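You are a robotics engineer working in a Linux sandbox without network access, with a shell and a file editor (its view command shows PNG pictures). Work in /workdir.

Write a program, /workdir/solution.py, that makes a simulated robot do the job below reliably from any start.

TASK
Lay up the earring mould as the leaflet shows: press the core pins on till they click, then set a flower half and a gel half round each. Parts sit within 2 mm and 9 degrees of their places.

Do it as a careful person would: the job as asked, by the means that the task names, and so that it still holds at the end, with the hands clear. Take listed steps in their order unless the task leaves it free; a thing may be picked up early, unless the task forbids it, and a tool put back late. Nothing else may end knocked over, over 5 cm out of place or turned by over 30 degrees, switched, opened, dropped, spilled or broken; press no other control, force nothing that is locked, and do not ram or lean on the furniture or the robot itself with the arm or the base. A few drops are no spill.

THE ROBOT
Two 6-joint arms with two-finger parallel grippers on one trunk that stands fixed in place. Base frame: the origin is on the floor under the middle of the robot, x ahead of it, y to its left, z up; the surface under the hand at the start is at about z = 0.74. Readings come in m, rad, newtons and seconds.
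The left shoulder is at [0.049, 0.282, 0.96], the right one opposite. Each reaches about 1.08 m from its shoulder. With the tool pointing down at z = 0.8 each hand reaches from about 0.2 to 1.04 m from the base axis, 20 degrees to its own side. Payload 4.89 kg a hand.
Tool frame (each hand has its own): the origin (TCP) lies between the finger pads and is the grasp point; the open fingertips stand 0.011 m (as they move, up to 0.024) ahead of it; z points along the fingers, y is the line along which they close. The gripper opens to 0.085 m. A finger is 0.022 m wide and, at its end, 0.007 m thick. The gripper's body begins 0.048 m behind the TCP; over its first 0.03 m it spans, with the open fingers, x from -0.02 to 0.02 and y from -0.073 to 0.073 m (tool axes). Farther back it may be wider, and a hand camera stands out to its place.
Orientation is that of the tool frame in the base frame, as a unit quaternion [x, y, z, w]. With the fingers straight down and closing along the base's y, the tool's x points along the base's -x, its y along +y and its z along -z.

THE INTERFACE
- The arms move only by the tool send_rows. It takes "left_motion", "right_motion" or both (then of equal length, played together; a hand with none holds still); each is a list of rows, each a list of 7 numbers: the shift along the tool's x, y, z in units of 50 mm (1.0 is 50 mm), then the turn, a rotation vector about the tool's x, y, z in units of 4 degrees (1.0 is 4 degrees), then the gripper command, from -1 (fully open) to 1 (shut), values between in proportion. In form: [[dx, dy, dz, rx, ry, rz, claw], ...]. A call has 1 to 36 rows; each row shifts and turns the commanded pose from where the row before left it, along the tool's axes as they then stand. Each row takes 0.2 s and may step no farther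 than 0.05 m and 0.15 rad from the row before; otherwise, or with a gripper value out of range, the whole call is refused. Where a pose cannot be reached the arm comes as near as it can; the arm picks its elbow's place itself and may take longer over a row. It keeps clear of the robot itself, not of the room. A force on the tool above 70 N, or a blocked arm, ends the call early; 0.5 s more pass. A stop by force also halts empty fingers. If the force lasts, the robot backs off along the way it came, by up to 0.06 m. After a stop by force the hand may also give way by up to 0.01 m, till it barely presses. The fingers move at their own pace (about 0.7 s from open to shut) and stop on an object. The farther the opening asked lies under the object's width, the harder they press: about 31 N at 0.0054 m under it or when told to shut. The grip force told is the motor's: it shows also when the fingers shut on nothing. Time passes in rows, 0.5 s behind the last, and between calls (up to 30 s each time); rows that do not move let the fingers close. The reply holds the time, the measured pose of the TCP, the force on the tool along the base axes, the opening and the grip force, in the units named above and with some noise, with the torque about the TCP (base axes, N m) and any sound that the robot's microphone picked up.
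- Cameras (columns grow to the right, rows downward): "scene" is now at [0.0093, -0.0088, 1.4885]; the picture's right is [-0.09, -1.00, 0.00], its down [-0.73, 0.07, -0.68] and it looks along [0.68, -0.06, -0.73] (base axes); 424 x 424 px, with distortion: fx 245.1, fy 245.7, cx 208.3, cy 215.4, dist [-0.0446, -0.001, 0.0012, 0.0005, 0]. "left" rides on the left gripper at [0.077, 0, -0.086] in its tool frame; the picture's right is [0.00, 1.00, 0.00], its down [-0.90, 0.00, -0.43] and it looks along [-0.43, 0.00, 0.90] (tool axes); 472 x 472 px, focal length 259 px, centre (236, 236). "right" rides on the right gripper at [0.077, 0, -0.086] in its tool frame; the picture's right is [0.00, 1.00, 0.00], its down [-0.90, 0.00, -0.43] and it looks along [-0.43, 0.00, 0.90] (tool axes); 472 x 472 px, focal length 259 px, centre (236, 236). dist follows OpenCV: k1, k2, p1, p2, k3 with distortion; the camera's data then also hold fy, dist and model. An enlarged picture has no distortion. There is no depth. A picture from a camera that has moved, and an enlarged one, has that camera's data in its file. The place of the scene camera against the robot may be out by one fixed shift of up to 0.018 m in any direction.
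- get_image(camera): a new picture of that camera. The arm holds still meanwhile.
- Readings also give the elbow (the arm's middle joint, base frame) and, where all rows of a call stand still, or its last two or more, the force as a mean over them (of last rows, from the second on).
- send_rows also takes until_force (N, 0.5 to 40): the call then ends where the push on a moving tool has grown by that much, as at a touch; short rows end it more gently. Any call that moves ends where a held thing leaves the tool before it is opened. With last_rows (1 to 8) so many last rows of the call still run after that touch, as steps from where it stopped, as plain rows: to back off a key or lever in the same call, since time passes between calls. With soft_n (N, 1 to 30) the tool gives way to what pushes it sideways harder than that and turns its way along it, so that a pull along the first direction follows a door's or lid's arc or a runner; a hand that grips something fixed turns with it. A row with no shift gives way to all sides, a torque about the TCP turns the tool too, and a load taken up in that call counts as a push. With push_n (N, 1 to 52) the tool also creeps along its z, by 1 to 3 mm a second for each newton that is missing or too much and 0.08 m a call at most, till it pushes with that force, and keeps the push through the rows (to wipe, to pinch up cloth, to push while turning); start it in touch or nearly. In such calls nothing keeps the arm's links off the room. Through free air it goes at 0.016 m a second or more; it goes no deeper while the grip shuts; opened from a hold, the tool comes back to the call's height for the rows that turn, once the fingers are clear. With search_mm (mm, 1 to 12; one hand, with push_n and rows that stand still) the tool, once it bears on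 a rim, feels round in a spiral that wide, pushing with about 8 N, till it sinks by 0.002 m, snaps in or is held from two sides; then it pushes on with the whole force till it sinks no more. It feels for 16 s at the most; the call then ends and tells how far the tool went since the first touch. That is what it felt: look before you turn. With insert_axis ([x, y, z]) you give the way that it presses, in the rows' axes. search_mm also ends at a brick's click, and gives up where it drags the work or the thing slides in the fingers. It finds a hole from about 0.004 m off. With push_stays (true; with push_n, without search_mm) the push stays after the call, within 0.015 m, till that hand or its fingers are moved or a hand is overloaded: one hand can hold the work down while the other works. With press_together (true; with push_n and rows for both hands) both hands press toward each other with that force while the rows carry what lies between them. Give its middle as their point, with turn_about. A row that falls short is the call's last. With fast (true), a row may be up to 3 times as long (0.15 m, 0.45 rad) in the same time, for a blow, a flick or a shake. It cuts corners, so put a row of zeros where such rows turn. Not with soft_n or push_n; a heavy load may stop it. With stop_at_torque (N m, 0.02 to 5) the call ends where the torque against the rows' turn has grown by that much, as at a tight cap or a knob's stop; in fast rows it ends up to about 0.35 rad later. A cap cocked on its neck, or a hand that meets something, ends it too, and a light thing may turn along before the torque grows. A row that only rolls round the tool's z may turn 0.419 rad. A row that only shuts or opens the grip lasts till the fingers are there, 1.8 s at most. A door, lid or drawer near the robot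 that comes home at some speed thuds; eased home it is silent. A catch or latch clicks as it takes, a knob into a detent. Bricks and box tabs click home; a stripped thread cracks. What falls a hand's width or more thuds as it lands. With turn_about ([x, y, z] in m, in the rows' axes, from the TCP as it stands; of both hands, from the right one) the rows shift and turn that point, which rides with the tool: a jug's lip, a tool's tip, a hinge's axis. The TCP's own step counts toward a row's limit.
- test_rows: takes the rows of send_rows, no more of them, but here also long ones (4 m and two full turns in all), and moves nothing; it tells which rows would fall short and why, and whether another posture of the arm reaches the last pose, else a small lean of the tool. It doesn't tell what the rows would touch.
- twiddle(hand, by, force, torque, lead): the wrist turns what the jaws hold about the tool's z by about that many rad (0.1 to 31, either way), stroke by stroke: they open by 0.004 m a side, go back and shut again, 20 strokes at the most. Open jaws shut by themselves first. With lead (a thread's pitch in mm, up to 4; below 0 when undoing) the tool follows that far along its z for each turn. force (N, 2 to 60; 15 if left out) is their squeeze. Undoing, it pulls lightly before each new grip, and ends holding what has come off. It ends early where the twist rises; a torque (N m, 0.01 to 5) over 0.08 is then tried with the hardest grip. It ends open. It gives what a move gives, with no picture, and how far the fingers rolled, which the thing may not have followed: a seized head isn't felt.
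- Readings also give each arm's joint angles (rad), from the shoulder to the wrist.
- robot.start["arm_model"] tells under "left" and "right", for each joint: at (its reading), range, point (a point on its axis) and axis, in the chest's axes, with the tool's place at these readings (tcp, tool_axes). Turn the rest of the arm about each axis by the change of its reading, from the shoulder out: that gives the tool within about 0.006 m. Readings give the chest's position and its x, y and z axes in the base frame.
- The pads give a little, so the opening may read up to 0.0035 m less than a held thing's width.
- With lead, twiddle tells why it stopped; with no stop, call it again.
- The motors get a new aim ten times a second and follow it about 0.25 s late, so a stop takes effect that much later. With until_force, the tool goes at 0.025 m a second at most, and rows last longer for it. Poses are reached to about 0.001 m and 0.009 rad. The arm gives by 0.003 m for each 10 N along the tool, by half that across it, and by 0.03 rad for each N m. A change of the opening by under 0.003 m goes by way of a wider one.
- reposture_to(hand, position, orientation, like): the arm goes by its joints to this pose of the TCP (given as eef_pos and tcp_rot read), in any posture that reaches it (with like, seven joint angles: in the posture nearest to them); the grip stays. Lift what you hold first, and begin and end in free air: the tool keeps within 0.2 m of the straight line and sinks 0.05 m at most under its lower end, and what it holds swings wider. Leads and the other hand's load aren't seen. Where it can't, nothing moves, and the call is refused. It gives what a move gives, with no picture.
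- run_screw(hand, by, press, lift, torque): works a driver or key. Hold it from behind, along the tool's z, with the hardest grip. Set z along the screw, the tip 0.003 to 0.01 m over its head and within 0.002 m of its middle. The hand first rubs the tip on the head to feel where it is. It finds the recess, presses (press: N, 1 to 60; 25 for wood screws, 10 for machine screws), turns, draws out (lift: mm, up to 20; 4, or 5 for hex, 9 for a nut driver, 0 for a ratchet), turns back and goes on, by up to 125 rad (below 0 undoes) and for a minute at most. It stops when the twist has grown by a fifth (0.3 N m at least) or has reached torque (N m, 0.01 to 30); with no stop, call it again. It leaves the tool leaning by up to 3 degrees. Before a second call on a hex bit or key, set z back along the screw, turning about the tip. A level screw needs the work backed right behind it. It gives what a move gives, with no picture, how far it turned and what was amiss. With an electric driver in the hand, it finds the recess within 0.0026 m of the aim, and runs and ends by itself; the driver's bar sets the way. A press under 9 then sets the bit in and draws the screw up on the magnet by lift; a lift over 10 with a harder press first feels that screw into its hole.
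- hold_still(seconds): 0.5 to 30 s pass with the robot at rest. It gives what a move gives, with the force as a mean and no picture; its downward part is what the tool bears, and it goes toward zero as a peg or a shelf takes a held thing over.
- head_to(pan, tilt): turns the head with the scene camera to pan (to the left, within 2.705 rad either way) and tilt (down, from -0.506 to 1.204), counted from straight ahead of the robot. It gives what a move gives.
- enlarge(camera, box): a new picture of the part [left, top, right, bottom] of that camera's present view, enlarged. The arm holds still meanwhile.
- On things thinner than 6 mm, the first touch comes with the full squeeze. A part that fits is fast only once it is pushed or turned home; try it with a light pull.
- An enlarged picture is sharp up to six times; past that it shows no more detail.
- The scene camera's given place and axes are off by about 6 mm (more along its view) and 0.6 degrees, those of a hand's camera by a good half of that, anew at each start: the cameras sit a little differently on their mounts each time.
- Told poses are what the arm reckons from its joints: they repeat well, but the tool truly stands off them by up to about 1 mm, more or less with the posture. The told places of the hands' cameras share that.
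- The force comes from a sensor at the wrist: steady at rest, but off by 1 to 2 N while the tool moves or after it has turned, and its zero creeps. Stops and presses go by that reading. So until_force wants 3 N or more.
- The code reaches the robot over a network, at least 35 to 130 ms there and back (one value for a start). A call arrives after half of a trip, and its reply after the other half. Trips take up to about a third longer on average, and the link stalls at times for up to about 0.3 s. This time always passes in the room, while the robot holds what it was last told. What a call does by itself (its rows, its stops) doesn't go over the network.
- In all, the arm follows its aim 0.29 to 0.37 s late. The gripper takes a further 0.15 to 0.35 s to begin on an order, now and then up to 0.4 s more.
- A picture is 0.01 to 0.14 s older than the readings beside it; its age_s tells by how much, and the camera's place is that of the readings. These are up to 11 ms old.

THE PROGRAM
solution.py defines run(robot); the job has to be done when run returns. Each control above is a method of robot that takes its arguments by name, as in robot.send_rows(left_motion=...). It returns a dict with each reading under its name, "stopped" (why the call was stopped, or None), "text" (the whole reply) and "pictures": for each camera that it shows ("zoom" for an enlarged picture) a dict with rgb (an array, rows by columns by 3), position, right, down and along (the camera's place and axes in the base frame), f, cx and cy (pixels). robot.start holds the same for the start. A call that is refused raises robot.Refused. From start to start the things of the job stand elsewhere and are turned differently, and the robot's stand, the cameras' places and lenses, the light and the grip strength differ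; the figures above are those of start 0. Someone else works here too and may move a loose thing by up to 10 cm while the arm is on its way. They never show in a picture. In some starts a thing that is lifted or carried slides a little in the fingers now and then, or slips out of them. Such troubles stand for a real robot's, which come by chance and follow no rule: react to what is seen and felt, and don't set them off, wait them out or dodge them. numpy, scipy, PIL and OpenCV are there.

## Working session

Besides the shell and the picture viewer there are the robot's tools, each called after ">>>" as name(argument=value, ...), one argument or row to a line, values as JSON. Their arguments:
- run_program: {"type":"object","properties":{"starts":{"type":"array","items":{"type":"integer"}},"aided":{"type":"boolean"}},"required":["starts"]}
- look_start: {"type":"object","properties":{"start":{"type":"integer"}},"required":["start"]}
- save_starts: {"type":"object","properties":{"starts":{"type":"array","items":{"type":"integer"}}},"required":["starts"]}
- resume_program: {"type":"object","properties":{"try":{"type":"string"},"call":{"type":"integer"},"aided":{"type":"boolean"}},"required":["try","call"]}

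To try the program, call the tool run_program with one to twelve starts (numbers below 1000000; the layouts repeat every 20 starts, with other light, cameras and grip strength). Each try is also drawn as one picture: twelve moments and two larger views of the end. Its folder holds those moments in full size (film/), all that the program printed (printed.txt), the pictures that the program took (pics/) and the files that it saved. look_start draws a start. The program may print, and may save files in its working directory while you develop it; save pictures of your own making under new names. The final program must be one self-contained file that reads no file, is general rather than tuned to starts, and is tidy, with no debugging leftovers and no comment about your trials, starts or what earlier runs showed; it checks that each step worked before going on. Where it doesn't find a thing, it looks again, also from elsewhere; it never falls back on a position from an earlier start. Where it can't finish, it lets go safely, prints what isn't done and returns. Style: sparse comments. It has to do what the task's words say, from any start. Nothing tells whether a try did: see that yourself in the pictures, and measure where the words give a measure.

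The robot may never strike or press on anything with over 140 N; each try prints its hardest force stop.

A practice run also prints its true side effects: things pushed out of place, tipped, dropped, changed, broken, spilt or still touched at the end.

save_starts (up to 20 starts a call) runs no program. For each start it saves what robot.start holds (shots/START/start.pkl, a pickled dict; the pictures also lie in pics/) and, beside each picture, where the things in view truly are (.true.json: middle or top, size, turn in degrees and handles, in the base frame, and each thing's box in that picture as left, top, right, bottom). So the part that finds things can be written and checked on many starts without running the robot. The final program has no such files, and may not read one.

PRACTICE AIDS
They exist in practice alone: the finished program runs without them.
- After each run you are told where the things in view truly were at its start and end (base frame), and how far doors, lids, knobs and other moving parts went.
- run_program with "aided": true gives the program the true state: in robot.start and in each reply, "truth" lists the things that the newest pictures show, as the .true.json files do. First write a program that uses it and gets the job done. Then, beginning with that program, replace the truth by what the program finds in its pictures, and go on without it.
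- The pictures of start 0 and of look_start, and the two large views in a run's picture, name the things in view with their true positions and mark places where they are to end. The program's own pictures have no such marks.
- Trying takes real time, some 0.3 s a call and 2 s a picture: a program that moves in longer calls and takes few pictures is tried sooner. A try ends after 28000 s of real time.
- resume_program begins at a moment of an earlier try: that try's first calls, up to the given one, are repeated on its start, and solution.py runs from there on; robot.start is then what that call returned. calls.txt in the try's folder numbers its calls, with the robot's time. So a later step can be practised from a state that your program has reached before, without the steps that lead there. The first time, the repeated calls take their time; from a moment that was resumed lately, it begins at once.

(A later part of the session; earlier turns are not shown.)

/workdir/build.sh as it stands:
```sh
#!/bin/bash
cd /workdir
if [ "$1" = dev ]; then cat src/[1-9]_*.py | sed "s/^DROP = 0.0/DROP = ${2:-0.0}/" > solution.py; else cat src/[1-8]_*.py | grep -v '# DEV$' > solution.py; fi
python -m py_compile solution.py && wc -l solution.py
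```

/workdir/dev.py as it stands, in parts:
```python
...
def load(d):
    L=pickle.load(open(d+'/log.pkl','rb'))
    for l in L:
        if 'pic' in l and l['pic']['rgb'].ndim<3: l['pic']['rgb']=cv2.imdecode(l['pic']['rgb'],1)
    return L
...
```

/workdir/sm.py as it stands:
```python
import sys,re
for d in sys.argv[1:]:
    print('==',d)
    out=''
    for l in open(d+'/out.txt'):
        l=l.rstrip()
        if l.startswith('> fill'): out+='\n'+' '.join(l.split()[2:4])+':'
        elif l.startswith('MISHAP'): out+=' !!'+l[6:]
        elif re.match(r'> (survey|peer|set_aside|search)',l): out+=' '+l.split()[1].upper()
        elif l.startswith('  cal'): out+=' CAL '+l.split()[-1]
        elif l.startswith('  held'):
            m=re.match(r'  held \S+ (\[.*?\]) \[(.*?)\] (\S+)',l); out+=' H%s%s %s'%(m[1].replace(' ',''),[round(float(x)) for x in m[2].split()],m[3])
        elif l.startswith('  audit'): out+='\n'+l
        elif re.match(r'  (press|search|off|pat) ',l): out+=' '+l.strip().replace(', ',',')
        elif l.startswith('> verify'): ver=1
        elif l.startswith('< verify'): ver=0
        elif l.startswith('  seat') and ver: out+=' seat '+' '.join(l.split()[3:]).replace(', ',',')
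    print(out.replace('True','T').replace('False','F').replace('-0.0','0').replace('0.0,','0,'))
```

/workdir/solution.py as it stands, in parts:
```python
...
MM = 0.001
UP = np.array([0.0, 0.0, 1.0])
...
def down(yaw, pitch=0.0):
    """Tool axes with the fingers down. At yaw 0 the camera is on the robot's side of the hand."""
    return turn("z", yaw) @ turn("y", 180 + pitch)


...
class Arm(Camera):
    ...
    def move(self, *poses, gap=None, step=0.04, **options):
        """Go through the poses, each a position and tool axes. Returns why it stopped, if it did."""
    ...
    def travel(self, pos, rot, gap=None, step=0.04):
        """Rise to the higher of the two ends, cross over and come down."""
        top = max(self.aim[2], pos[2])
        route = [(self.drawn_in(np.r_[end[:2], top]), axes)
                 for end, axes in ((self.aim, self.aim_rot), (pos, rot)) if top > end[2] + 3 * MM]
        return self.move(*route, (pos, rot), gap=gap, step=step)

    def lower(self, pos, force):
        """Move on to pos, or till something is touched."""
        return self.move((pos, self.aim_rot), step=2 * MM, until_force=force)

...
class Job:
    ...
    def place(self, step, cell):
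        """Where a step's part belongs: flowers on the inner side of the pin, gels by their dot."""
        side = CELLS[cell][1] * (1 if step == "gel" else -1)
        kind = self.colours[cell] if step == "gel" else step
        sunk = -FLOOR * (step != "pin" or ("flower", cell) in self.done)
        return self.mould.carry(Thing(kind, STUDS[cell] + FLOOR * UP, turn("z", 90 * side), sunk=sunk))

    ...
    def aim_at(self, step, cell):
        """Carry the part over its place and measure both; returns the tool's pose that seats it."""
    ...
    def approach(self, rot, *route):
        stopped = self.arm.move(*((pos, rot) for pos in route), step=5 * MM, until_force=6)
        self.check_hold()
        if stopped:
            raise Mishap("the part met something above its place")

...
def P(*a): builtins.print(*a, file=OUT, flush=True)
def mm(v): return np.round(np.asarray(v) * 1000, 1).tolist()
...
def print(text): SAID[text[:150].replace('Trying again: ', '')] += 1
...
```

```bash
cd /workdir && grep -n 'heard: pop' runs/0[12]*/out.txt | cut -c1-200
```

```text
runs/012_start2/out.txt:710:  #284 t435.0 r set_half<fill [558.2, -199.4, 790.8] [90.0, 11.2, 0.3] F [0.1, 0.0, 0.9] w 34.7 12.1  ['heard: pop']
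runs/014_start1/out.txt:158:  #89 t142.3 l take<fill [709.7, -45.8, 805.5] [0.1, -0.3, -0.1] F [-0.2, 0.5, 0.3] w 10.8 41.6  ['heard: pop']
runs/014_start1/out.txt:367:  #199 t295.0 l grip<take [760.7, -48.1, 786.0] [88.5, 0.1, -0.2] F [3.1, 0.7, 1.2] w 34.3 15.5  ['heard: pop']
runs/014_start1/out.txt:484:  #266 t393.1 l grip<take [708.7, -48.9, 786.3] [89.4, -0.1, -0.2] F [1.0, -0.5, 2.3] w 34.3 13.7  ['heard: pop']
runs/014_start1/out.txt:717:  #400 t598.4 l take<fill [760.3, -99.2, 797.6] [-92.4, 0.2, -0.1] F [0.9, -0.5, -1.9] w 34.3 13.5  ['heard: pop']
runs/014_start1/out.txt:980:  #540 t822.7 r grip<take [710.9, -116.9, 788.5] [89.6, -0.2, 0.0] F [-0.8, -0.5, 5.8] w 27.5 0.1  ['heard: pop']
runs/014_start1/out.txt:1253:  #678 t1110.5 r put_down<set_aside [508.5, -58.4, 785.5] [71.8, -0.2, -0.9] F [-2.5, -1.4, 10.6] w 10.8 42.0  ['heard: pop']
runs/014_start5/out.txt:154:  #86 t127.1 l grip<take [508.9, -102.9, 793.7] [-0.1, -0.1, 0.0] F [0.2, -0.4, 0.4] w 10.8 25.6  ['heard: pop']
runs/014_start5/out.txt:780:  #431 t624.6 r grip<take [509.0, -109.3, 786.2] [-90.5, 0.0, 0.0] F [-0.6, -0.7, 0.6] w 34.8 8.3  ['heard: pop']
runs/014_start5/out.txt:914:  #501 t721.1 r grip<take [611.8, -104.9, 788.2] [91.1, -0.2, -0.2] F [-1.8, -0.2, 2.8] w 30.9 3.3  ['heard: pop']
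runs/014_start5/out.txt:1091:  #592 t877.8 r put_down<set_aside [348.0, -118.9, 781.8] [-56.4, 3.7, 5.7] F [-1.0, 0.2, 0.5] w 11.1 26.1  ['heard: pop']
runs/014_start5/out.txt:1167:  #628 t958.3 r put_down<set_aside [350.9, -118.6, 778.4] [90.0, 0.0, 0.2] F [0.4, -7.4, 7.4] w 32.4 5.5  ['heard: pop']
runs/017_start10/out.txt:311:  #172 t238.1 r approach<set_half [613.5, -200.1, 792.1] [89.7, -0.2, 0.0] F [-0.1, 0.1, -0.1] w 34.9 9.5 {'until_force': 6} ['heard: pop']
runs/017_start10/out.txt:352:  #197 t270.3 r approach<set_half [508.7, -199.7, 791.7] [89.7, -0.0, -0.5] F [-0.7, 0.2, -0.8] w 34.9 9.8 {'until_force': 6} ['heard: pop']
runs/017_start10/out.txt:393:  #222 t301.0 r approach<set_half [561.5, -199.0, 791.3] [89.7, -0.2, 0.0] F [-0.9, -0.6, 0.6] w 34.9 9.6 {'until_force': 6} ['heard: pop']
runs/018_start17/out.txt:834:  #484 t829.2 r lower<set_half [656.9, -201.3, 785.8] [90.2, 0.0, -0.2] F [0.1, -0.3, -0.1] w 34.9 12.7 {'until_force': 3.5} ['heard: pop', "stopped in row 6 (right hand):
runs/021_start24/out.txt:834:  #450 t690.5 r lower<set_half [613.6, -206.8, 787.7] [91.0, -0.1, -0.2] F [0.1, 0.3, -0.2] w 33.6 16.1 {'until_force': 3.5} ['heard: pop', "stopped in row 3 (right hand):
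runs/021_start24/out.txt:1000:  #552 t825.4 r approach<set_half [562.4, -144.8, 792.2] [-90.2, 0.3, 0.2] F [0.5, 0.2, 0.3] w 34.8 23.2 {'until_force': 6} ['heard: pop']
runs/021_start24/out.txt:1042:  #578 t857.5 r approach<set_half [509.9, -144.1, 791.8] [-89.1, -0.2, 0.1] F [-0.4, 0.0, -0.4] w 34.8 22.6 {'until_force': 6} ['heard: pop']
runs/022_start15/out.txt:1092:  #600 t894.3 r grip<take [574.6, -170.5, 791.9] [97.0, -0.2, -0.2] F [1.3, -1.3, 4.8] w 0.0 34.1  ['heard: pop']
runs/025_start30/out.txt:784:  #453 t704.0 r grip<take [565.0, -256.0, 792.1] [104.4, 0.1, -0.5] F [9.8, 1.5, 4.8] w 22.9 15.6  ['heard: pop']
runs/025_start31/out.txt:723:  #425 t658.0 r grip<take [754.0, -109.9, 796.8] [-106.7, 0.4, 0.2] F [-1.7, -0.5, 2.2] w 16.5 1.2  ['heard: pop', 'stops so far: 1, the hardest at 70 N', 'stopped in row 
runs/025_start39/out.txt:609:  #368 t535.6 r approach<set_half [613.1, -99.0, 792.1] [89.9, -0.5, 0.0] F [-0.1, -0.4, -0.4] w 34.8 16.0 {'until_force': 6} ['heard: pop']
runs/025_start39/out.txt:705:  #426 t639.6 r grip<take [569.5, -63.1, 788.1] [38.8, -0.0, 0.4] F [0.1, 0.0, 1.4] w 15.2 40.7  ['heard: pop']
```

```bash
cd /workdir && sed -n 590,628p runs/025_start39/out.txt | cut -c1-210; echo; sed -n 690,712p runs/025_start39/out.txt | cut -c1-210;  python sm.py runs/025_start39 | cut -c1-200 | head -20
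```

```text
< find_parts [flower@[494.8, 10.0, 762.9] h-89.9 t0.0 m0.87]
> measure flower@[494.8, 10.0, 762.9] h-89.9 t0.0 m0.87 <<run_path>.View object at 0x7f00155d3c50>
< measure flower@[494.8, 10.2, 762.5] h-89.9 t0.0 m0.87
< locate flower@[494.8, 10.2, 762.5] h-89.9 t0.0 m0.87
  grip [494.8, 17.2, 760.6] 90 [35.4, 45.4] -2.5
  #357 t522.9 r travel<hover [494.9, 17.4, 821.9] [89.9, -0.4, -0.1] F [-0.3, -0.1, -0.3] w 45.2 0.1  
  #358 t525.2 r take<fill [494.7, 17.4, 783.3] [89.9, -0.4, -0.1] F [0.4, 0.2, 0.3] w 45.2 0.0 {'until_force': 5} 
  #359 t526.5 r grip<take [494.7, 17.4, 783.4] [89.9, -0.4, -0.1] F [0.2, 0.2, 0.2] w 34.8 16.4  
  #360 t527.8 r take<fill [494.9, 17.5, 794.7] [89.8, 0.1, 0.1] F [0.2, -0.4, -0.1] w 34.8 15.7 {'until_force': 8} 
> set_half flower 4
  #361 t528.7 r travel<carry [494.5, 17.4, 811.4] [89.8, 0.1, 0.1] F [0.1, 0.1, -0.2] w 34.8 15.7  
  #362 t530.9 r travel<carry [612.0, -100.1, 811.1] [89.9, -0.6, 0.0] F [-0.2, 0.5, 0.0] w 34.8 15.7  
  #364 pic 61 view_cell<aim_at
  dots [[0.4, 0.5], [0.2, 0.1]]
  #365 pic 62 aim_at<set_half
< fit_held flower@[611.6, -107.0, 790.0] h-90.0 t0.1 m0.74
  held flower [-0.1, 0.1, -0.0] [-0.    0.    0.08] 0.74
  #366 t533.2 r approach<set_half [612.4, -102.2, 810.8] [89.9, -0.5, 0.0] F [0.2, 0.3, 0.1] w 34.8 16.1 {'until_force': 6} 
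  #367 t534.7 r approach<set_half [612.2, -102.1, 794.0] [89.9, -0.5, 0.0] F [-0.1, -0.3, 0.1] w 34.8 15.9 {'until_force': 6} 
  #368 t535.6 r approach<set_half [613.1, -99.0, 792.1] [89.9, -0.5, 0.0] F [-0.1, -0.4, -0.4] w 34.8 16.0 {'until_force': 6} ['heard: pop']
  #369 t537.4 r lower<set_half [612.9, -98.9, 786.1] [89.9, -0.5, 0.0] F [0.5, 0.5, 0.8] w 34.8 16.0 {'until_force': 3.5} ["stopped in row 6 (right hand): the force on the tool changed by as much as was asked; 
  off [0.6, 0.5, 3.2]
< set_half None
  #370 t539.1 r grip<let_go [612.9, -98.9, 786.1] [89.9, -0.5, 0.0] F [0.4, 0.5, 0.3] w 42.0 0.1  
  #371 t540.0 r let_go<fill [611.9, -99.1, 821.9] [89.9, -0.5, 0.0] F [0.1, 0.3, -0.7] w 42.0 0.1  
> verify flower 4 None
  #372 t541.6 r travel<hover [611.9, -105.1, 824.5] [89.8, -0.1, 0.1] F [0.4, 0.4, -0.2] w 17.3 0.1  
  #373 t543.2 r feel<is_down [612.1, -104.8, 800.3] [89.8, 0.0, 0.2] F [0.5, -0.1, 0.5] w 17.3 0.0 {'until_force': 6} 
  #374 t545.4 r lower<feel [612.2, -105.8, 789.1] [89.8, -0.1, 0.1] F [-0.8, 0.0, 1.3] w 17.3 0.0 {'until_force': 4} ["stopped in row 8 (right hand): the force on the tool changed by as much as was asked; the c
  #375 t546.3 r let_go<feel [612.2, -105.8, 824.6] [89.8, -0.1, 0.1] F [-0.8, 0.1, -0.7] w 17.3 0.0  
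  pat 0.4
  #377 pic 63 view_cell<verify
  dots [[0.2, -0.0], [0.2, -0.2]]
  seat flower 4 [0.1, 1.0] 0.9 0.84 True
< verify True
< fill None
> fill flower 5 flower@[632.3, 9.6, 762.8] h-89.9 t0.0 m0.71
> locate flower@[632.3, 9.6, 762.8] h-89.9 t0.0 m0.71
  #378 t549.0 r travel<hover [632.2, 9.5, 824.7] [89.8, 0.3, -0.3] F [-0.2, 0.1, -0.5] w 50.0 0.0  

  #418 pic 69 inspect<locate
< find_parts []
  #419 pic 70 inspect<locate
< find_parts []
  #420 pic 71 inspect<locate
< find_parts [flower@[560.9, -71.0, 761.3] h173.9 t0.0 m0.64]
  #421 t629.8 r travel<hover [560.6, -71.1, 821.4] [-30.3, -0.1, 0.0] F [-2.0, -1.9, 1.2] w 50.0 0.1  
  #423 pic 72 inspect<locate
< find_parts [flower@[558.9, -72.5, 764.8] h173.7 t0.0 m0.83]
> measure flower@[558.9, -72.5, 764.8] h173.7 t0.0 m0.83 <<run_path>.View object at 0x7effffbb4af0>
< measure flower@[558.6, -72.3, 765.5] h173.7 t0.0 m0.83
< locate flower@[558.6, -72.3, 765.5] h173.7 t0.0 m0.83
  grip [569.4, -63.4, 763.6] 39 [14.8, 34.3] 2.2
  #424 t635.8 r travel<hover [570.0, -63.5, 823.3] [38.9, 0.0, 0.3] F [-1.0, -0.6, 0.1] w 34.0 0.1  
  #425 t638.1 r take<fill [569.5, -63.1, 787.7] [38.8, -0.0, 0.4] F [0.2, -0.1, 0.6] w 34.0 0.1 {'until_force': 5} 
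  #426 t639.6 r grip<take [569.5, -63.1, 788.1] [38.8, -0.0, 0.4] F [0.1, 0.0, 1.4] w 15.2 40.7  ['heard: pop']
  #427 t641.0 r take<fill [569.2, -63.4, 799.2] [38.8, -0.0, 0.4] F [0.2, 0.2, -0.3] w 15.2 41.4 {'until_force': 8} 
> set_aside
  #429 t642.0 r travel<carry [569.1, -63.5, 812.6] [38.8, -0.0, 0.4] F [0.0, 0.2, -0.6] w 15.2 40.8  
  #430 t644.5 r travel<carry [360.9, -15.1, 812.1] [38.9, 0.1, -0.1] F [0.2, -0.3, -0.1] w 15.2 41.2  
  #431 t646.6 r put_down<set_aside [361.4, -14.7, 776.9] [38.8, 0.1, -0.1] F [-0.3, 0.0, 0.1] w 15.2 40.6 {'until_force': 6} 
  #432 t648.9 r lower<put_down [361.3, -14.7, 765.4] [38.8, 0.1, -0.1] F [0.1, 0.4, 0.3] w 15.2 41.1 {'until_force': 3} ["stopped in row 8 (right hand): the force on the tool changed by as much as was asked; th
  #433 t650.6 r grip<let_go [361.2, -14.7, 765.4] [38.8, 0.1, -0.1] F [-0.5, 0.1, -0.2] w 21.5 0.0  
== runs/025_start39
 SURVEY CAL -0.2
pin 4: H[-0.5,0.2,0][0, 0, 0] 0.74 press [0.7,0.4,-0.7] T seat [0.4,0.1] 0 0.88 T
pin 3: H[-0.5,0.2,0.0][0, 0, 0] 0.79 press [0.2,-0.2,-0.5] T seat [0.3,0.1] 0 0.89 T
pin 2: H[-0.6,0.1,0.0][0, 0, 0] 0.73 press [0.7,0,-0.5] T seat [0.4,0.0] 0 0.87 T
pin 5: H[-0.4,0.3,0.0][0, 0, 0] 0.7 press [0.7,0.3,-0.3] T seat [0.3,0.0] 0 0.89 T
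pin 0: !! (dropped by test) None !! the pin part slipped out of the fingers
pin 0: SET_ASIDE
pin 0: SET_ASIDE
pin 0:
pin 0: !! (dropped by test) None !! the pin part slipped out of the fingers
pin 0: H[-0.9,0.3,0.0][0, 0, 0] 0.71 press [0,-0.3,1.3] F search [3.8,0.9,-3.0] T seat [0.4,0.2] 0 0.88 T
pin 1: SET_ASIDE
pin 1: SET_ASIDE
pin 1:
pin 1: H[-0.7,0.1,0.0][0, 0, 0] 0.77 press [0,0.4,0] T seat [0.3,0.2] 0 0.87 T
  audit []
flower 0: H[-0.3,0.2,0][0, 0, 0] 0.74 off [-0.4,-0.4,2.8] pat 0.1 seat [-0.2,0.9] 1.2 0.83 T
flower 2: H[-0.4,0.2,0.0][0, 0, 0] 0.73 off [-0.4,-0.3,2.5] pat 0.4 seat [-0.4,0.3] 2.1 0.84 T
flower 4: H[-0.1,0.1,0][0, 0, 0] 0.74 off [0.6,0.5,3.2] pat 0.4 seat [0.1,1.0] 0.9 0.84 T
```

```bash
cd /workdir && sed -n 990,1010p runs/021_start24/out.txt | cut -c1-210; echo; sed -n 302,320p runs/017_start10/out.txt | cut -c1-210; python sm.py runs/021_start24 | cut -c1-150 | grep -v dropped | head -24
```

```text
> set_half gel 2
  #545 t818.8 r travel<carry [632.0, -328.1, 810.6] [-89.6, 0.1, -0.1] F [-0.2, -0.2, -1.2] w 34.8 23.2  
  #546 t821.1 r travel<carry [560.3, -143.9, 810.9] [-90.2, 0.2, 0.1] F [-0.4, -0.2, -0.7] w 34.8 23.2  
  #548 pic 120 view_cell<aim_at
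  dots [[1.2, 0.3], [1.1, 0.2], [1.0, 0.2]]
  #549 pic 121 aim_at<set_half
< fit_held pink@[560.7, -139.0, 790.7] h90.2 t0.3 m0.89
  held pink [0.4, 0.3, 0.0] [0.   0.   0.01] 0.89
  #550 t823.1 r approach<set_half [562.2, -141.6, 810.9] [-90.2, 0.2, 0.1] F [-0.1, -0.1, -0.2] w 34.8 23.1 {'until_force': 6} 
  #551 t824.6 r approach<set_half [562.3, -141.6, 792.9] [-90.2, 0.2, 0.1] F [-0.2, 0.1, 0.0] w 34.8 22.9 {'until_force': 6} 
  #552 t825.4 r approach<set_half [562.4, -144.8, 792.2] [-90.2, 0.3, 0.2] F [0.5, 0.2, 0.3] w 34.8 23.2 {'until_force': 6} ['heard: pop']
  #553 t827.0 r lower<set_half [562.1, -144.7, 787.1] [-90.2, 0.2, 0.1] F [-0.8, 0.0, 0.4] w 34.8 23.7 {'until_force': 3.5} ["stopped in row 5 (right hand): the force on the tool changed by as much as was asked
  #554 t828.1 r lower<set_half [562.0, -144.7, 786.8] [-90.2, 0.2, 0.1] F [0.1, 0.4, 0.0] w 34.8 23.6 {'until_force': 3.5} ["stopped in row 3 (right hand): the force on the tool changed by as much as was asked;
  off [0.3, -0.3, 4.5]
< set_half None
  #555 t829.5 r grip<let_go [562.0, -144.7, 786.8] [-90.2, 0.2, 0.1] F [0.2, 0.3, 0.1] w 41.7 0.0  
  #556 t830.5 r let_go<fill [561.8, -144.1, 823.5] [-90.1, 0.0, 0.3] F [0.0, 0.0, -0.1] w 41.7 0.1  
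> verify gel 2 None
  #557 t831.9 r travel<hover [561.7, -137.5, 824.8] [-89.6, -0.2, 0.2] F [0.4, -0.8, 0.3] w 16.5 0.0  
  #558 t833.5 r feel<is_down [561.9, -137.2, 801.1] [-89.6, -0.2, 0.2] F [0.1, 0.0, 0.3] w 16.5 0.0 {'until_force': 6} 
  #559 t835.7 r lower<feel [562.1, -137.2, 789.2] [-89.6, -0.2, 0.2] F [0.1, 0.4, 0.2] w 16.5 0.1 {'until_force': 4} ["stopped in row 8 (right hand): the force on the tool changed by as much as was asked; the c

  #165 t230.7 r travel<carry [631.4, -13.8, 810.5] [90.2, -0.2, -0.0] F [0.3, 0.3, -0.3] w 34.9 9.8  
  #166 t233.2 r travel<carry [613.4, -200.4, 810.9] [90.2, -0.2, -0.0] F [-0.1, 0.3, 0.1] w 34.9 10.4  
  #168 pic 36 view_cell<aim_at
  dots [[0.1, -0.2], [-0.1, -0.1], [0.0, -0.3], [0.0, -0.2]]
  #169 pic 37 aim_at<set_half
< fit_held flower@[613.6, -207.2, 789.9] h-89.6 t0.0 m0.75
  held flower [0.3, -0.1, -0.0] [ 0.   -0.   -0.17] 0.75
  #170 t235.6 r approach<set_half [613.4, -203.4, 810.5] [90.2, -0.2, -0.0] F [-0.1, 0.2, -0.2] w 34.9 10.1 {'until_force': 6} 
  #171 t237.1 r approach<set_half [613.4, -203.2, 793.9] [89.7, -0.2, 0.0] F [-0.3, -0.4, 0.1] w 34.9 9.8 {'until_force': 6} 
  #172 t238.1 r approach<set_half [613.5, -200.1, 792.1] [89.7, -0.2, 0.0] F [-0.1, 0.1, -0.1] w 34.9 9.5 {'until_force': 6} ['heard: pop']
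  #173 t240.0 r lower<set_half [613.4, -200.0, 785.3] [89.7, -0.2, 0.0] F [0.4, -0.2, 0.2] w 34.9 9.8 {'until_force': 3.5} ["stopped in row 6 (right hand): the force on the tool changed by as much as was asked;
  off [0.7, -0.2, 2.8]
< set_half None
  #174 t241.3 r grip<let_go [613.4, -200.0, 785.3] [89.7, -0.2, 0.0] F [0.3, -0.2, -0.1] w 42.4 0.0  
  #175 t242.3 r let_go<fill [613.0, -199.8, 822.9] [89.7, -0.1, -0.1] F [0.1, 0.0, 0.1] w 42.4 0.1  
> verify flower 4 None
  #176 t243.9 r travel<hover [612.4, -206.1, 824.3] [90.2, -0.2, -0.0] F [0.1, 0.1, 0.0] w 17.2 0.1  
  #177 t245.6 r feel<is_down [612.2, -206.0, 800.8] [90.2, -0.2, -0.0] F [-0.3, -0.2, 0.2] w 17.2 0.1 {'until_force': 6} 
  #178 t247.9 r lower<feel [612.7, -206.2, 788.7] [90.2, -0.2, -0.0] F [-0.7, 0.0, 0.7] w 17.2 0.1 {'until_force': 4} ["stopped in row 9 (right hand): the force on the tool changed by as much as was asked; the 
== runs/021_start24
 SURVEY CAL -2.6
pin 4: !! the pin part is not where it was
pin 0: H[-0.3,-0.1,0.0][0, 0, 0] 0.63 press [0.1,-0.3,-0.2] T seat [0.3,0.0] 0 0.86 T
pin 1: H[-0.6,0,0][0, 0, 0] 0.61 press [0.5,-0.1,-0.5] T seat [0.1,0] 0 0.85 T
pin 3: H[-0.4,0.1,0.0][0, 0, 0] 0.59 press [0.6,-0.6,-0.7] T seat [0.2,0] 0 0.86 T
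pin 4: H[0.6,-0.2,0][0, 0, 0] 0.6 press [0,-0.2,0] T seat [0.2,0.0] 0 0.86 T
pin 5: H[-0.5,-0.1,0.0][0, 0, 0] 0.63 press [0.8,-0.2,-0.4] T seat [0.3,-0.1] 0 0.86 T SEARCH
  audit [] SURVEY
pin 2: H[0.2,0.2,0.0][0, 0, 0] 0.55 press [0.2,0.5,-0.2] T seat [0.2,0.0] 0 0.86 T
  audit []
flower 4: H[0.3,0.2,0][0, 0, 0] 0.65 off [0.4,-0.1,2.1] pat 0.5 seat [0,0.6] 0.9 0.81 T
flower 0: H[0.3,0.1,0.0][0, 0, 0] 0.7 off [0.6,0,2.7] pat 0.5 seat [0.1,0.6] 0.4 0.81 T
flower 2: !! the flower part is not where it was
flower 2: H[0.2,-0.1,0.0][0, 0, 0] 0.69 off [0.1,0.3,3.3] pat 0.5 seat [-0.2,0.6] 0.8 0.82 T
flower 1: !! the flower part slipped out of the fingers
flower 1: H[-0.8,0,0][0, 0, 0] 0.77 off [0.2,-0.6,3.2] pat 0.2 seat [0.1,-0.4] 0.4 0.85 T
flower 3: H[-0.6,0.2,0][0, 0, -1] 0.74 off [-0.3,-0.1,3.1] pat 0.4 seat [-0.1,0] 0.1 0.85 T SEARCH
  audit [] SURVEY
flower 5: H[-0.3,0,0][0, 0, 0] 0.74 off [0,-0.6,3.7] pat 0.5 seat [-0.1,-0.6] 0.6 0.83 T
  audit []
gel 5: H[0.6,0,0.0][0, 0, 0] 0.88 off [0.1,-0.3,4.8] pat 0.4 seat [-0.8,-0.1] 4.5 0.94 T
gel 4: H[0.1,0.3,0][0, 0, 0] 0.88 off [-0.3,-0.3,4.7] pat 0.4 seat [-0.2,0] 0.7 0.95 T
gel 3: H[0.4,0.4,0][0, 0, 0] 0.88 off [-0.2,0.4,3.9] pat 0.7 seat [0,0.0] 0.4 0.93 T
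```

```bash
cd /workdir && grep -n -m1 -A6 'audit \[' runs/024_start35/out.txt | cut -c1-150; grep -m8 'lower<press_pin' runs/024_start35/out.txt | cut -c1-130
cat src/[1-3]_*.py | grep -v '# DEV$' > solution.py
cat >> solution.py <<'EOF'

def run(robot):
    np.set_printoptions(suppress=True, precision=1)
    arm = Arm(robot, "right")
    last = {}
    rd = arm.read
    def read(r):
        last.update(r); h = re.findall("^heard:.*", r["text"], re.M)
        if h: print('   ', h)
        return rd(r)
    arm.read = read
    F = lambda: np.array(last["right_ft_force"])
    top = 0.7825
    for pin, way, h in (((0.610, -0.096), (0, 1), 0.012), ((0.558, -0.096), (0, 1), 0.005), ((0.610, -0.153), (1, 0), 0.012)):
        way = np.r_[way, 0.]; rot = down(0 if way[1] else 90)
        p = np.r_[pin, top - 0.023 + h + 0.0244] - way * 0.016
        arm.travel(p + 0.04 * UP, rot, gap=0); arm.move((p, rot), step=0.005, until_force=5)
        arm.move((p, rot)); f0 = F(); arm.popped = False; s = ''
        for k in range(1, 30):
            arm.move((p + way * k * 0.0003, rot))
            s += ' %.1f:%.1f' % ((arm.pos - p) @ way * 1000, (F() - f0) @ way)
            if arm.popped or abs((F() - f0) @ way) > 20: break
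        print(h, s)
        arm.move((p, rot), (p + 0.04 * UP, rot))
        q = np.r_[pin, top + 0.0244]
        arm.move((q + 0.015 * UP, rot)); arm.lower(q - 0.01 * UP, 14); print('press', (arm.pos - q) * 1000, arm.clicked, F())
        arm.move((q + 0.03 * UP, rot))
EOF
```

```text
305:  audit []
306-> fill flower 4 flower@[682.3, 80.1, 762.7] h-90.2 t0.0 m0.74
307-> locate flower@[682.3, 80.1, 762.7] h-90.2 t0.0 m0.74
308-  #175 t236.7 r travel<hover [682.4, 79.8, 853.1] [89.8, 0.0, 0.3] F [-0.6, 2.8, -1.4] w 50.0 0.0  
309-  #176 t237.6 r travel<hover [682.9, 79.8, 821.2] [89.7, 0.1, 0.1] F [-1.2, 2.9, -0.7] w 50.0 0.1  
310-  #178 pic 39 inspect<locate
311-< find_parts [flower@[681.0, 80.4, 762.4] h-89.9 t0.0 m0.85]
  #69 t103.1 l lower<press_pin [660.8, -96.6, 792.4] [0.1, 0.1, -0.5] F [-1.7, 2.9, 13.4] w 10.7 28.9 {'until_force': 14} ['heard:
  #88 t129.3 l lower<press_pin [557.6, -96.5, 795.5] [-0.0, -0.1, 0.1] F [0.0, -0.4, 1.0] w 10.7 28.2 {'until_force': 14} ['heard:
  #107 t151.0 l lower<press_pin [557.1, -153.4, 792.8] [-0.0, -0.2, 0.1] F [-0.3, 1.2, 12.2] w 10.7 29.0 {'until_force': 14} ['hea
  #128 t181.7 r lower<press_pin [661.8, -153.5, 793.6] [0.1, -0.5, -0.1] F [-0.3, -1.7, 13.0] w 10.7 28.6 {'until_force': 14} ['he
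  #147 t204.7 r lower<press_pin [609.2, -153.1, 792.8] [-0.3, -0.1, 0.1] F [-0.1, -0.3, 1.1] w 10.7 29.0 {'until_force': 14} ['hea
  #166 t226.7 r lower<press_pin [610.2, -96.3, 793.1] [-0.3, 0.0, 0.2] F [-0.1, 0.2, 1.1] w 10.7 28.7 {'until_force': 14} ['heard:
```

>>> resume_program(
  try="024_start35",
  call=174,
  aided=true,
)

```text
start 35: the program crashed; ended at 233 s after 0 calls; force stops 0; side effects: none; picture: runs/026_start35/film.png
truly, at the start (base frame, m): flower half middle [0.545, 0.08, 0.763], turned -90.0 degrees; beige gel half middle [0.613, -0.272, 0.763], turned -90.0 degrees; flower half middle [0.545, 0.01, 0.763], turned -90.0 degrees; beige gel half middle [0.613, -0.342, 0.763], turned -90.0 degrees; flower half middle [0.613, 0.08, 0.763], turned -90.0 degrees; pink gel half middle [0.681, -0.272, 0.763], turned -90.0 degrees; flower half middle [0.613, 0.01, 0.763], turned -90.0 degrees; pink gel half middle [0.681, -0.342, 0.763], turned -90.0 degrees; flower half middle [0.681, 0.08, 0.763], turned -90.0 degrees; green gel half middle [0.545, -0.272, 0.763], turned -90.0 degrees; flower half middle [0.681, 0.01, 0.763], turned -90.0 degrees; green gel half middle [0.545, -0.342, 0.763], turned -90.0 degrees; core pin middle [0.465, -0.096, 0.751], turned 9.0 degrees; core pin middle [0.685, -0.24, 0.763], turned 3.0 degrees; core pin middle [0.587, 0.232, 0.751], turned 146.0 degrees; core pin middle [0.769, -0.179, 0.763], turned -3.0 degrees
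truly, at the end (base frame, m): flower half middle [0.545, 0.08, 0.763], turned -90.0 degrees; beige gel half middle [0.613, -0.272, 0.763], turned -90.0 degrees; flower half middle [0.545, 0.01, 0.763], turned -90.0 degrees; flower half middle [0.613, 0.08, 0.763], turned -90.0 degrees; pink gel half middle [0.681, -0.272, 0.763], turned -90.0 degrees; flower half middle [0.613, 0.01, 0.763], turned -90.0 degrees; flower half middle [0.681, 0.08, 0.763], turned -90.0 degrees; green gel half middle [0.545, -0.272, 0.763], turned -90.0 degrees; flower half middle [0.681, 0.01, 0.763], turned -90.0 degrees; core pin middle [0.557, -0.153, 0.771], turned 9.0 degrees; core pin middle [0.609, -0.096, 0.771], turned 3.0 degrees; core pin middle [0.557, -0.096, 0.771], turned 84.0 degrees; core pin middle [0.609, -0.153, 0.771], turned -5.0 degrees; core pin middle [0.661, -0.096, 0.771], turned 112.0 degrees; core pin middle [0.661, -0.153, 0.771], turned -47.0 degrees; earring mould middle [0.609, -0.124, 0.758], turned -90.0 degrees
Traceback (most recent call last):
  File "solution.py", line 1335, in run
    arm = Arm(robot, "right")
  File "solution.py", line 598, in __init__
    super().__init__(robot, name)
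    ~~~~~~~~~~~~~~~~^^^^^^^^^^^^^
  File "solution.py", line 566, in __init__
    self.robot, self.name, self.lens = robot, name, robot.start["pictures"][name]
                                                    ~~~~~~~~~~~~~~~~~~~~~~~^^^^^^
KeyError: 'right'
```

```bash
cd /workdir && cat > fix.py <<'EOF'

def fixstart(robot):
    st = robot.start
    st.setdefault("pictures", {})
    for cam in ("scene", "left", "right"):
        if cam not in st["pictures"]:
            st["pictures"][cam] = robot.get_image(camera=cam)["pictures"][cam]
    if "right_eef_pos" not in st:
        st.update({k: v for k, v in robot.hold_still(seconds=0.5).items() if k != "pictures"})
    st.setdefault("chest position", [0, 0, 0.96])
    st.setdefault("arm_model", {n: {"point": [p]} for n, p in ROOTS.items()})
EOF
python - <<'EOF'
import pickle
s=pickle.load(open('/workdir/shots/0/start.pkl','rb'))
open('/workdir/fix.py','a').write('ROOTS = %r\n' % {n:list(map(float,s['arm_model'][n]['point'][0])) for n in ('left','right')})
EOF
tail -1 fix.py; sed -i 's/^    np.set_printoptions(suppress=True, precision=1)/&; fixstart(robot)/' solution.py; cat fix.py >> solution.py; sed -n '/^def run(robot):$/,$p' solution.py | tail -n +14 > exp_pop.py; head -3 exp_pop.py
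```

```text
ROOTS = {'left': [0.06, 0.42, 0.0], 'right': [0.06, -0.42, 0.0]}
def run(robot):
    np.set_printoptions(suppress=True, precision=1); fixstart(robot)
    arm = Arm(robot, "right")
```

>>> resume_program(
  try="024_start35",
  call=174,
  aided=true,
)

```text
start 35: the program ran to its end; ended at 321 s after 87 calls; force stops 0; side effects: none; picture: runs/027_start35/film.png
truly, at the start (base frame, m): flower half middle [0.545, 0.08, 0.763], turned -90.0 degrees; beige gel half middle [0.613, -0.272, 0.763], turned -90.0 degrees; flower half middle [0.545, 0.01, 0.763], turned -90.0 degrees; beige gel half middle [0.613, -0.342, 0.763], turned -90.0 degrees; flower half middle [0.613, 0.08, 0.763], turned -90.0 degrees; pink gel half middle [0.681, -0.272, 0.763], turned -90.0 degrees; flower half middle [0.613, 0.01, 0.763], turned -90.0 degrees; pink gel half middle [0.681, -0.342, 0.763], turned -90.0 degrees; flower half middle [0.681, 0.08, 0.763], turned -90.0 degrees; green gel half middle [0.545, -0.272, 0.763], turned -90.0 degrees; flower half middle [0.681, 0.01, 0.763], turned -90.0 degrees; green gel half middle [0.545, -0.342, 0.763], turned -90.0 degrees; core pin middle [0.465, -0.096, 0.751], turned 9.0 degrees; core pin middle [0.685, -0.24, 0.763], turned 3.0 degrees; core pin middle [0.587, 0.232, 0.751], turned 146.0 degrees; core pin middle [0.769, -0.179, 0.763], turned -3.0 degrees
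truly, at the end (base frame, m): beige gel half middle [0.619, -0.272, 0.763], turned -90.0 degrees; pink gel half middle [0.687, -0.272, 0.763], turned -90.0 degrees; flower half middle [0.619, 0.01, 0.763], turned -90.0 degrees; flower half middle [0.687, 0.08, 0.763], turned -90.0 degrees; green gel half middle [0.551, -0.272, 0.763], turned -90.0 degrees; core pin middle [0.566, -0.153, 0.771], turned 10.0 degrees; core pin middle [0.618, -0.096, 0.771], turned 6.0 degrees; core pin middle [0.563, -0.083, 0.768], turned 47.0 degrees; core pin middle [0.618, -0.153, 0.771], turned -6.0 degrees; core pin middle [0.67, -0.096, 0.771], turned 112.0 degrees; core pin middle [0.67, -0.153, 0.771], turned -47.0 degrees; earring mould middle [0.618, -0.124, 0.758], turned -90.0 degrees; earring board middle [0.768, -0.125, 0.75], turned -90.0 degrees; earring leaflet middle [0.93, -0.124, 0.885], turned -90.0 degrees; folded green t-shirt middle [0.4, 0.607, 0.771], turned -89.0 degrees; cream middle [0.587, 0.58, 0.757], turned -90.0 degrees
    ['heard: pop']
0.012  0.7:1.4
    ['heard: snap']
press [ 0.2  0.1 -0.5] True [ 0.4 -0.2  0.4]
    ['heard: pop']
0.005  0.1:0.0 0.1:0.2 1.1:-0.4 1.1:-0.4 1.1:-0.6 1.9:-0.4 2.3:-0.7 2.6:-0.8 2.6:-0.8 2.6:-0.6 3.5:0.2 3.6:0.1 4.8:0.2 4.8:0.0 4.8:0.3 4.8:0.3 5.6:0.3 5.7:0.6 5.7:0.1 5.7:0.4 5.7:0.3 6.7:0.3 6.7:0.3 6.7:0.3 7.6:0.0 7.5:0.0 8.7:0.1 8.7:0.2 8.7:0.1
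press [-0.1  0.2 -9.9] False [0.4 0.4 0.6]
0.012  0.2:-1.2 0.2:-1.3 0.2:-2.5 0.3:-2.7 0.3:-5.9 0.3:-6.0 0.4:-8.7 0.4:-8.5 0.6:-12.0 0.7:-12.1 0.7:-15.9 0.7:-18.6 2.0:-17.8 2.0:-18.6 2.9:-19.1 3.9:-18.2 4.0:-18.3 4.8:-18.1 4.8:-18.1 4.9:-18.7 5.9:-18.3 5.9:-17.7 6.9:-18.3 6.9:-18.0 6.9:-18.0 8.2:-18.1 8.3:-18.2 8.3:-18.1 8.3:-18.8
press [-0.2  0.2 -0.7] False [0.  0.4 0.5]
```

```bash
cd /workdir && cat > exp_pop.py <<'EOF'

def run(robot):
    np.set_printoptions(suppress=True, precision=1); fixstart(robot)
    arm = Arm(robot, "right")
    last = {}
    rd = arm.read
    def read(r):
        last.update(r); h = re.findall("^heard:.*", r["text"], re.M)
        if h: print('   ', h)
        return rd(r)
    arm.read = read
    F = lambda: np.array(last["right_ft_force"])
    top = 0.7825
    for pin, way, h in (((0.6095, -0.096), (0, 1), 0.015), ((0.5575, -0.096), (0, 1), 0.015), ((0.6095, -0.153), (0, -1), 0.015), ((0.6615, -0.153), (0, -1), 0.015), ((0.6615, -0.096), (1, 0), 0.015), ((0.5575, -0.153), (-1, 0), 0.015)):
        way = np.r_[way, 0.]; rot = down(90 if way[1] else 0)
        p = np.r_[pin, top - 0.023 + h + 0.0244] - way * 0.0195
        arm.travel(p + 0.04 * UP, rot, gap=0); arm.move((p, rot), step=0.005, until_force=5)
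        arm.move((p, rot)); f0 = F(); arm.popped = False; s = ''
        for k in range(1, 30):
            arm.move((p + way * k * 0.0003, rot))
            if abs((F() - f0) @ way) > 0.7 or arm.popped: s += ' %.1f/%.1f:%.1f,%.1f' % (k * .3, (arm.pos - p) @ way * 1000, (F() - f0) @ way, (F() - f0)[2])
            if arm.popped or abs((F() - f0) @ way) > 12: break
        print(pin, way, s)
        arm.move((p, rot), (p + 0.04 * UP, rot))
        q = np.r_[pin, top + 0.0244]
        arm.move((q + 0.015 * UP, rot)); arm.lower(q - 0.01 * UP, 14); print('press', (arm.pos - q) * 1000, arm.clicked, F())
        arm.move((q + 0.03 * UP, rot))
EOF
cat src/[1-3]_*.py exp_pop.py fix.py | grep -v '# DEV$' > solution.py
```

```text
(no output)
```

>>> resume_program(
  try="024_start35",
  call=174,
  aided=true,
)

```text
start 35: the program ran to its end; ended at 370 s after 127 calls; force stops 0; side effects: none; picture: runs/028_start35/film.png
truly, at the start (base frame, m): flower half middle [0.545, 0.08, 0.763], turned -90.0 degrees; beige gel half middle [0.613, -0.272, 0.763], turned -90.0 degrees; flower half middle [0.545, 0.01, 0.763], turned -90.0 degrees; beige gel half middle [0.613, -0.342, 0.763], turned -90.0 degrees; flower half middle [0.613, 0.08, 0.763], turned -90.0 degrees; pink gel half middle [0.681, -0.272, 0.763], turned -90.0 degrees; flower half middle [0.613, 0.01, 0.763], turned -90.0 degrees; pink gel half middle [0.681, -0.342, 0.763], turned -90.0 degrees; flower half middle [0.681, 0.08, 0.763], turned -90.0 degrees; green gel half middle [0.545, -0.272, 0.763], turned -90.0 degrees; flower half middle [0.681, 0.01, 0.763], turned -90.0 degrees; green gel half middle [0.545, -0.342, 0.763], turned -90.0 degrees; core pin middle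 [0.465, -0.096, 0.751], turned 9.0 degrees; core pin middle [0.685, -0.24, 0.763], turned 3.0 degrees; core pin middle [0.587, 0.232, 0.751], turned 146.0 degrees; core pin middle [0.769, -0.179, 0.763], turned -3.0 degrees
truly, at the end (base frame, m): beige gel half middle [0.613, -0.272, 0.763], turned -90.0 degrees; flower half middle [0.545, 0.01, 0.763], turned -90.0 degrees; beige gel half middle [0.613, -0.342, 0.763], turned -90.0 degrees; pink gel half middle [0.681, -0.272, 0.763], turned -90.0 degrees; flower half middle [0.613, 0.01, 0.763], turned -90.0 degrees; pink gel half middle [0.681, -0.342, 0.763], turned -90.0 degrees; flower half middle [0.681, 0.08, 0.763], turned -90.0 degrees; green gel half middle [0.545, -0.272, 0.763], turned -90.0 degrees; flower half middle [0.681, 0.01, 0.763], turned -90.0 degrees; core pin middle [0.558, -0.153, 0.771], turned 9.0 degrees; core pin middle [0.61, -0.097, 0.771], turned 3.0 degrees; core pin middle [0.558, -0.096, 0.771], turned 83.0 degrees; core pin middle [0.61, -0.154, 0.771], turned -5.0 degrees; core pin middle [0.662, -0.097, 0.771], turned 112.0 degrees; core pin middle [0.662, -0.154, 0.771], turned -47.0 degrees; earring mould middle [0.61, -0.125, 0.758], turned -90.0 degrees
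    ['heard: pop']
(0.6095, -0.096) [0. 1. 0.]  3.0/3.0:0.0,-0.2
    ['heard: snap']
press [-0.1  0.6 -0.6] True [ 0.1 -0.2  0.9]
    ['heard: pop']
(0.5575, -0.096) [0. 1. 0.]  3.6/3.8:-0.2,-0.1
    ['heard: snap']
press [ 0.5  0.4 -0.4] True [0.3 0.2 0.9]
    ['heard: pop']
(0.6095, -0.153) [ 0. -1.  0.]  3.0/3.1:-1.0,-0.2 3.3/3.2:-0.9,-0.2 3.6/3.2:-0.8,-0.1 3.9/4.3:-0.1,-0.6
    ['heard: snap']
press [ 0.2  0.1 -0.4] True [ 0.5 -0.3  0.6]
    ['heard: pop']
(0.6615, -0.153) [ 0. -1.  0.]  3.6/3.8:-0.9,-0.1 4.5/4.9:-0.3,-0.3
    ['heard: snap']
press [ 0.3  0.1 -0.5] True [ 0.2 -0.1  1.5]
    ['heard: pop']
(0.6615, -0.096) [1. 0. 0.]  3.9/4.0:-0.9,0.1 4.2/4.0:-0.7,-0.4 4.5/4.0:-0.7,-0.2 4.8/5.3:0.0,-0.3
    ['heard: snap']
press [ 0.3  0.2 -0.7] True [-0.7 -0.4  1.1]
    ['heard: pop']
(0.5575, -0.153) [-1.  0.  0.]  2.7/3.2:0.2,-0.3
    ['heard: snap']
press [ 0.   0.2 -0.4] True [ 0.8 -0.1  0.6]
```

```bash
cd /workdir && ./build.sh dev && cat >> solution.py <<'EOF'

def set_half(self, step, cell):
    arm = self.arm
    pos, rot = self.aim_at(step, cell)
    R = self.place(step, cell).rot
    d, e, h = RNG.uniform(-1, 2.6), RNG.uniform(-1.5, 1.5), RNG.choice([5.5, 9])
    goal = pos + R @ (d * MM, e * MM, 0)
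    beside = goal + 3 * MM * R[:, 0]
    self.approach(rot, np.r_[beside[:2], arm.aim[2]], beside + (h + 2) * MM * UP, goal + h * MM * UP)
    a1 = (arm.pos - pos) @ R; p1 = arm.popped
    for _ in range(2):
        if arm.pos[2] > pos[2] + 4 * MM:
            arm.lower(goal - MM * UP, force=3.5)
    P('EXP', step, cell, round(d, 2), round(e, 2), h, *mm(a1), int(p1), *mm((arm.pos - pos) @ R), int(arm.popped))
Job.set_half = set_half
EOF
```

```text
1429 solution.py
```

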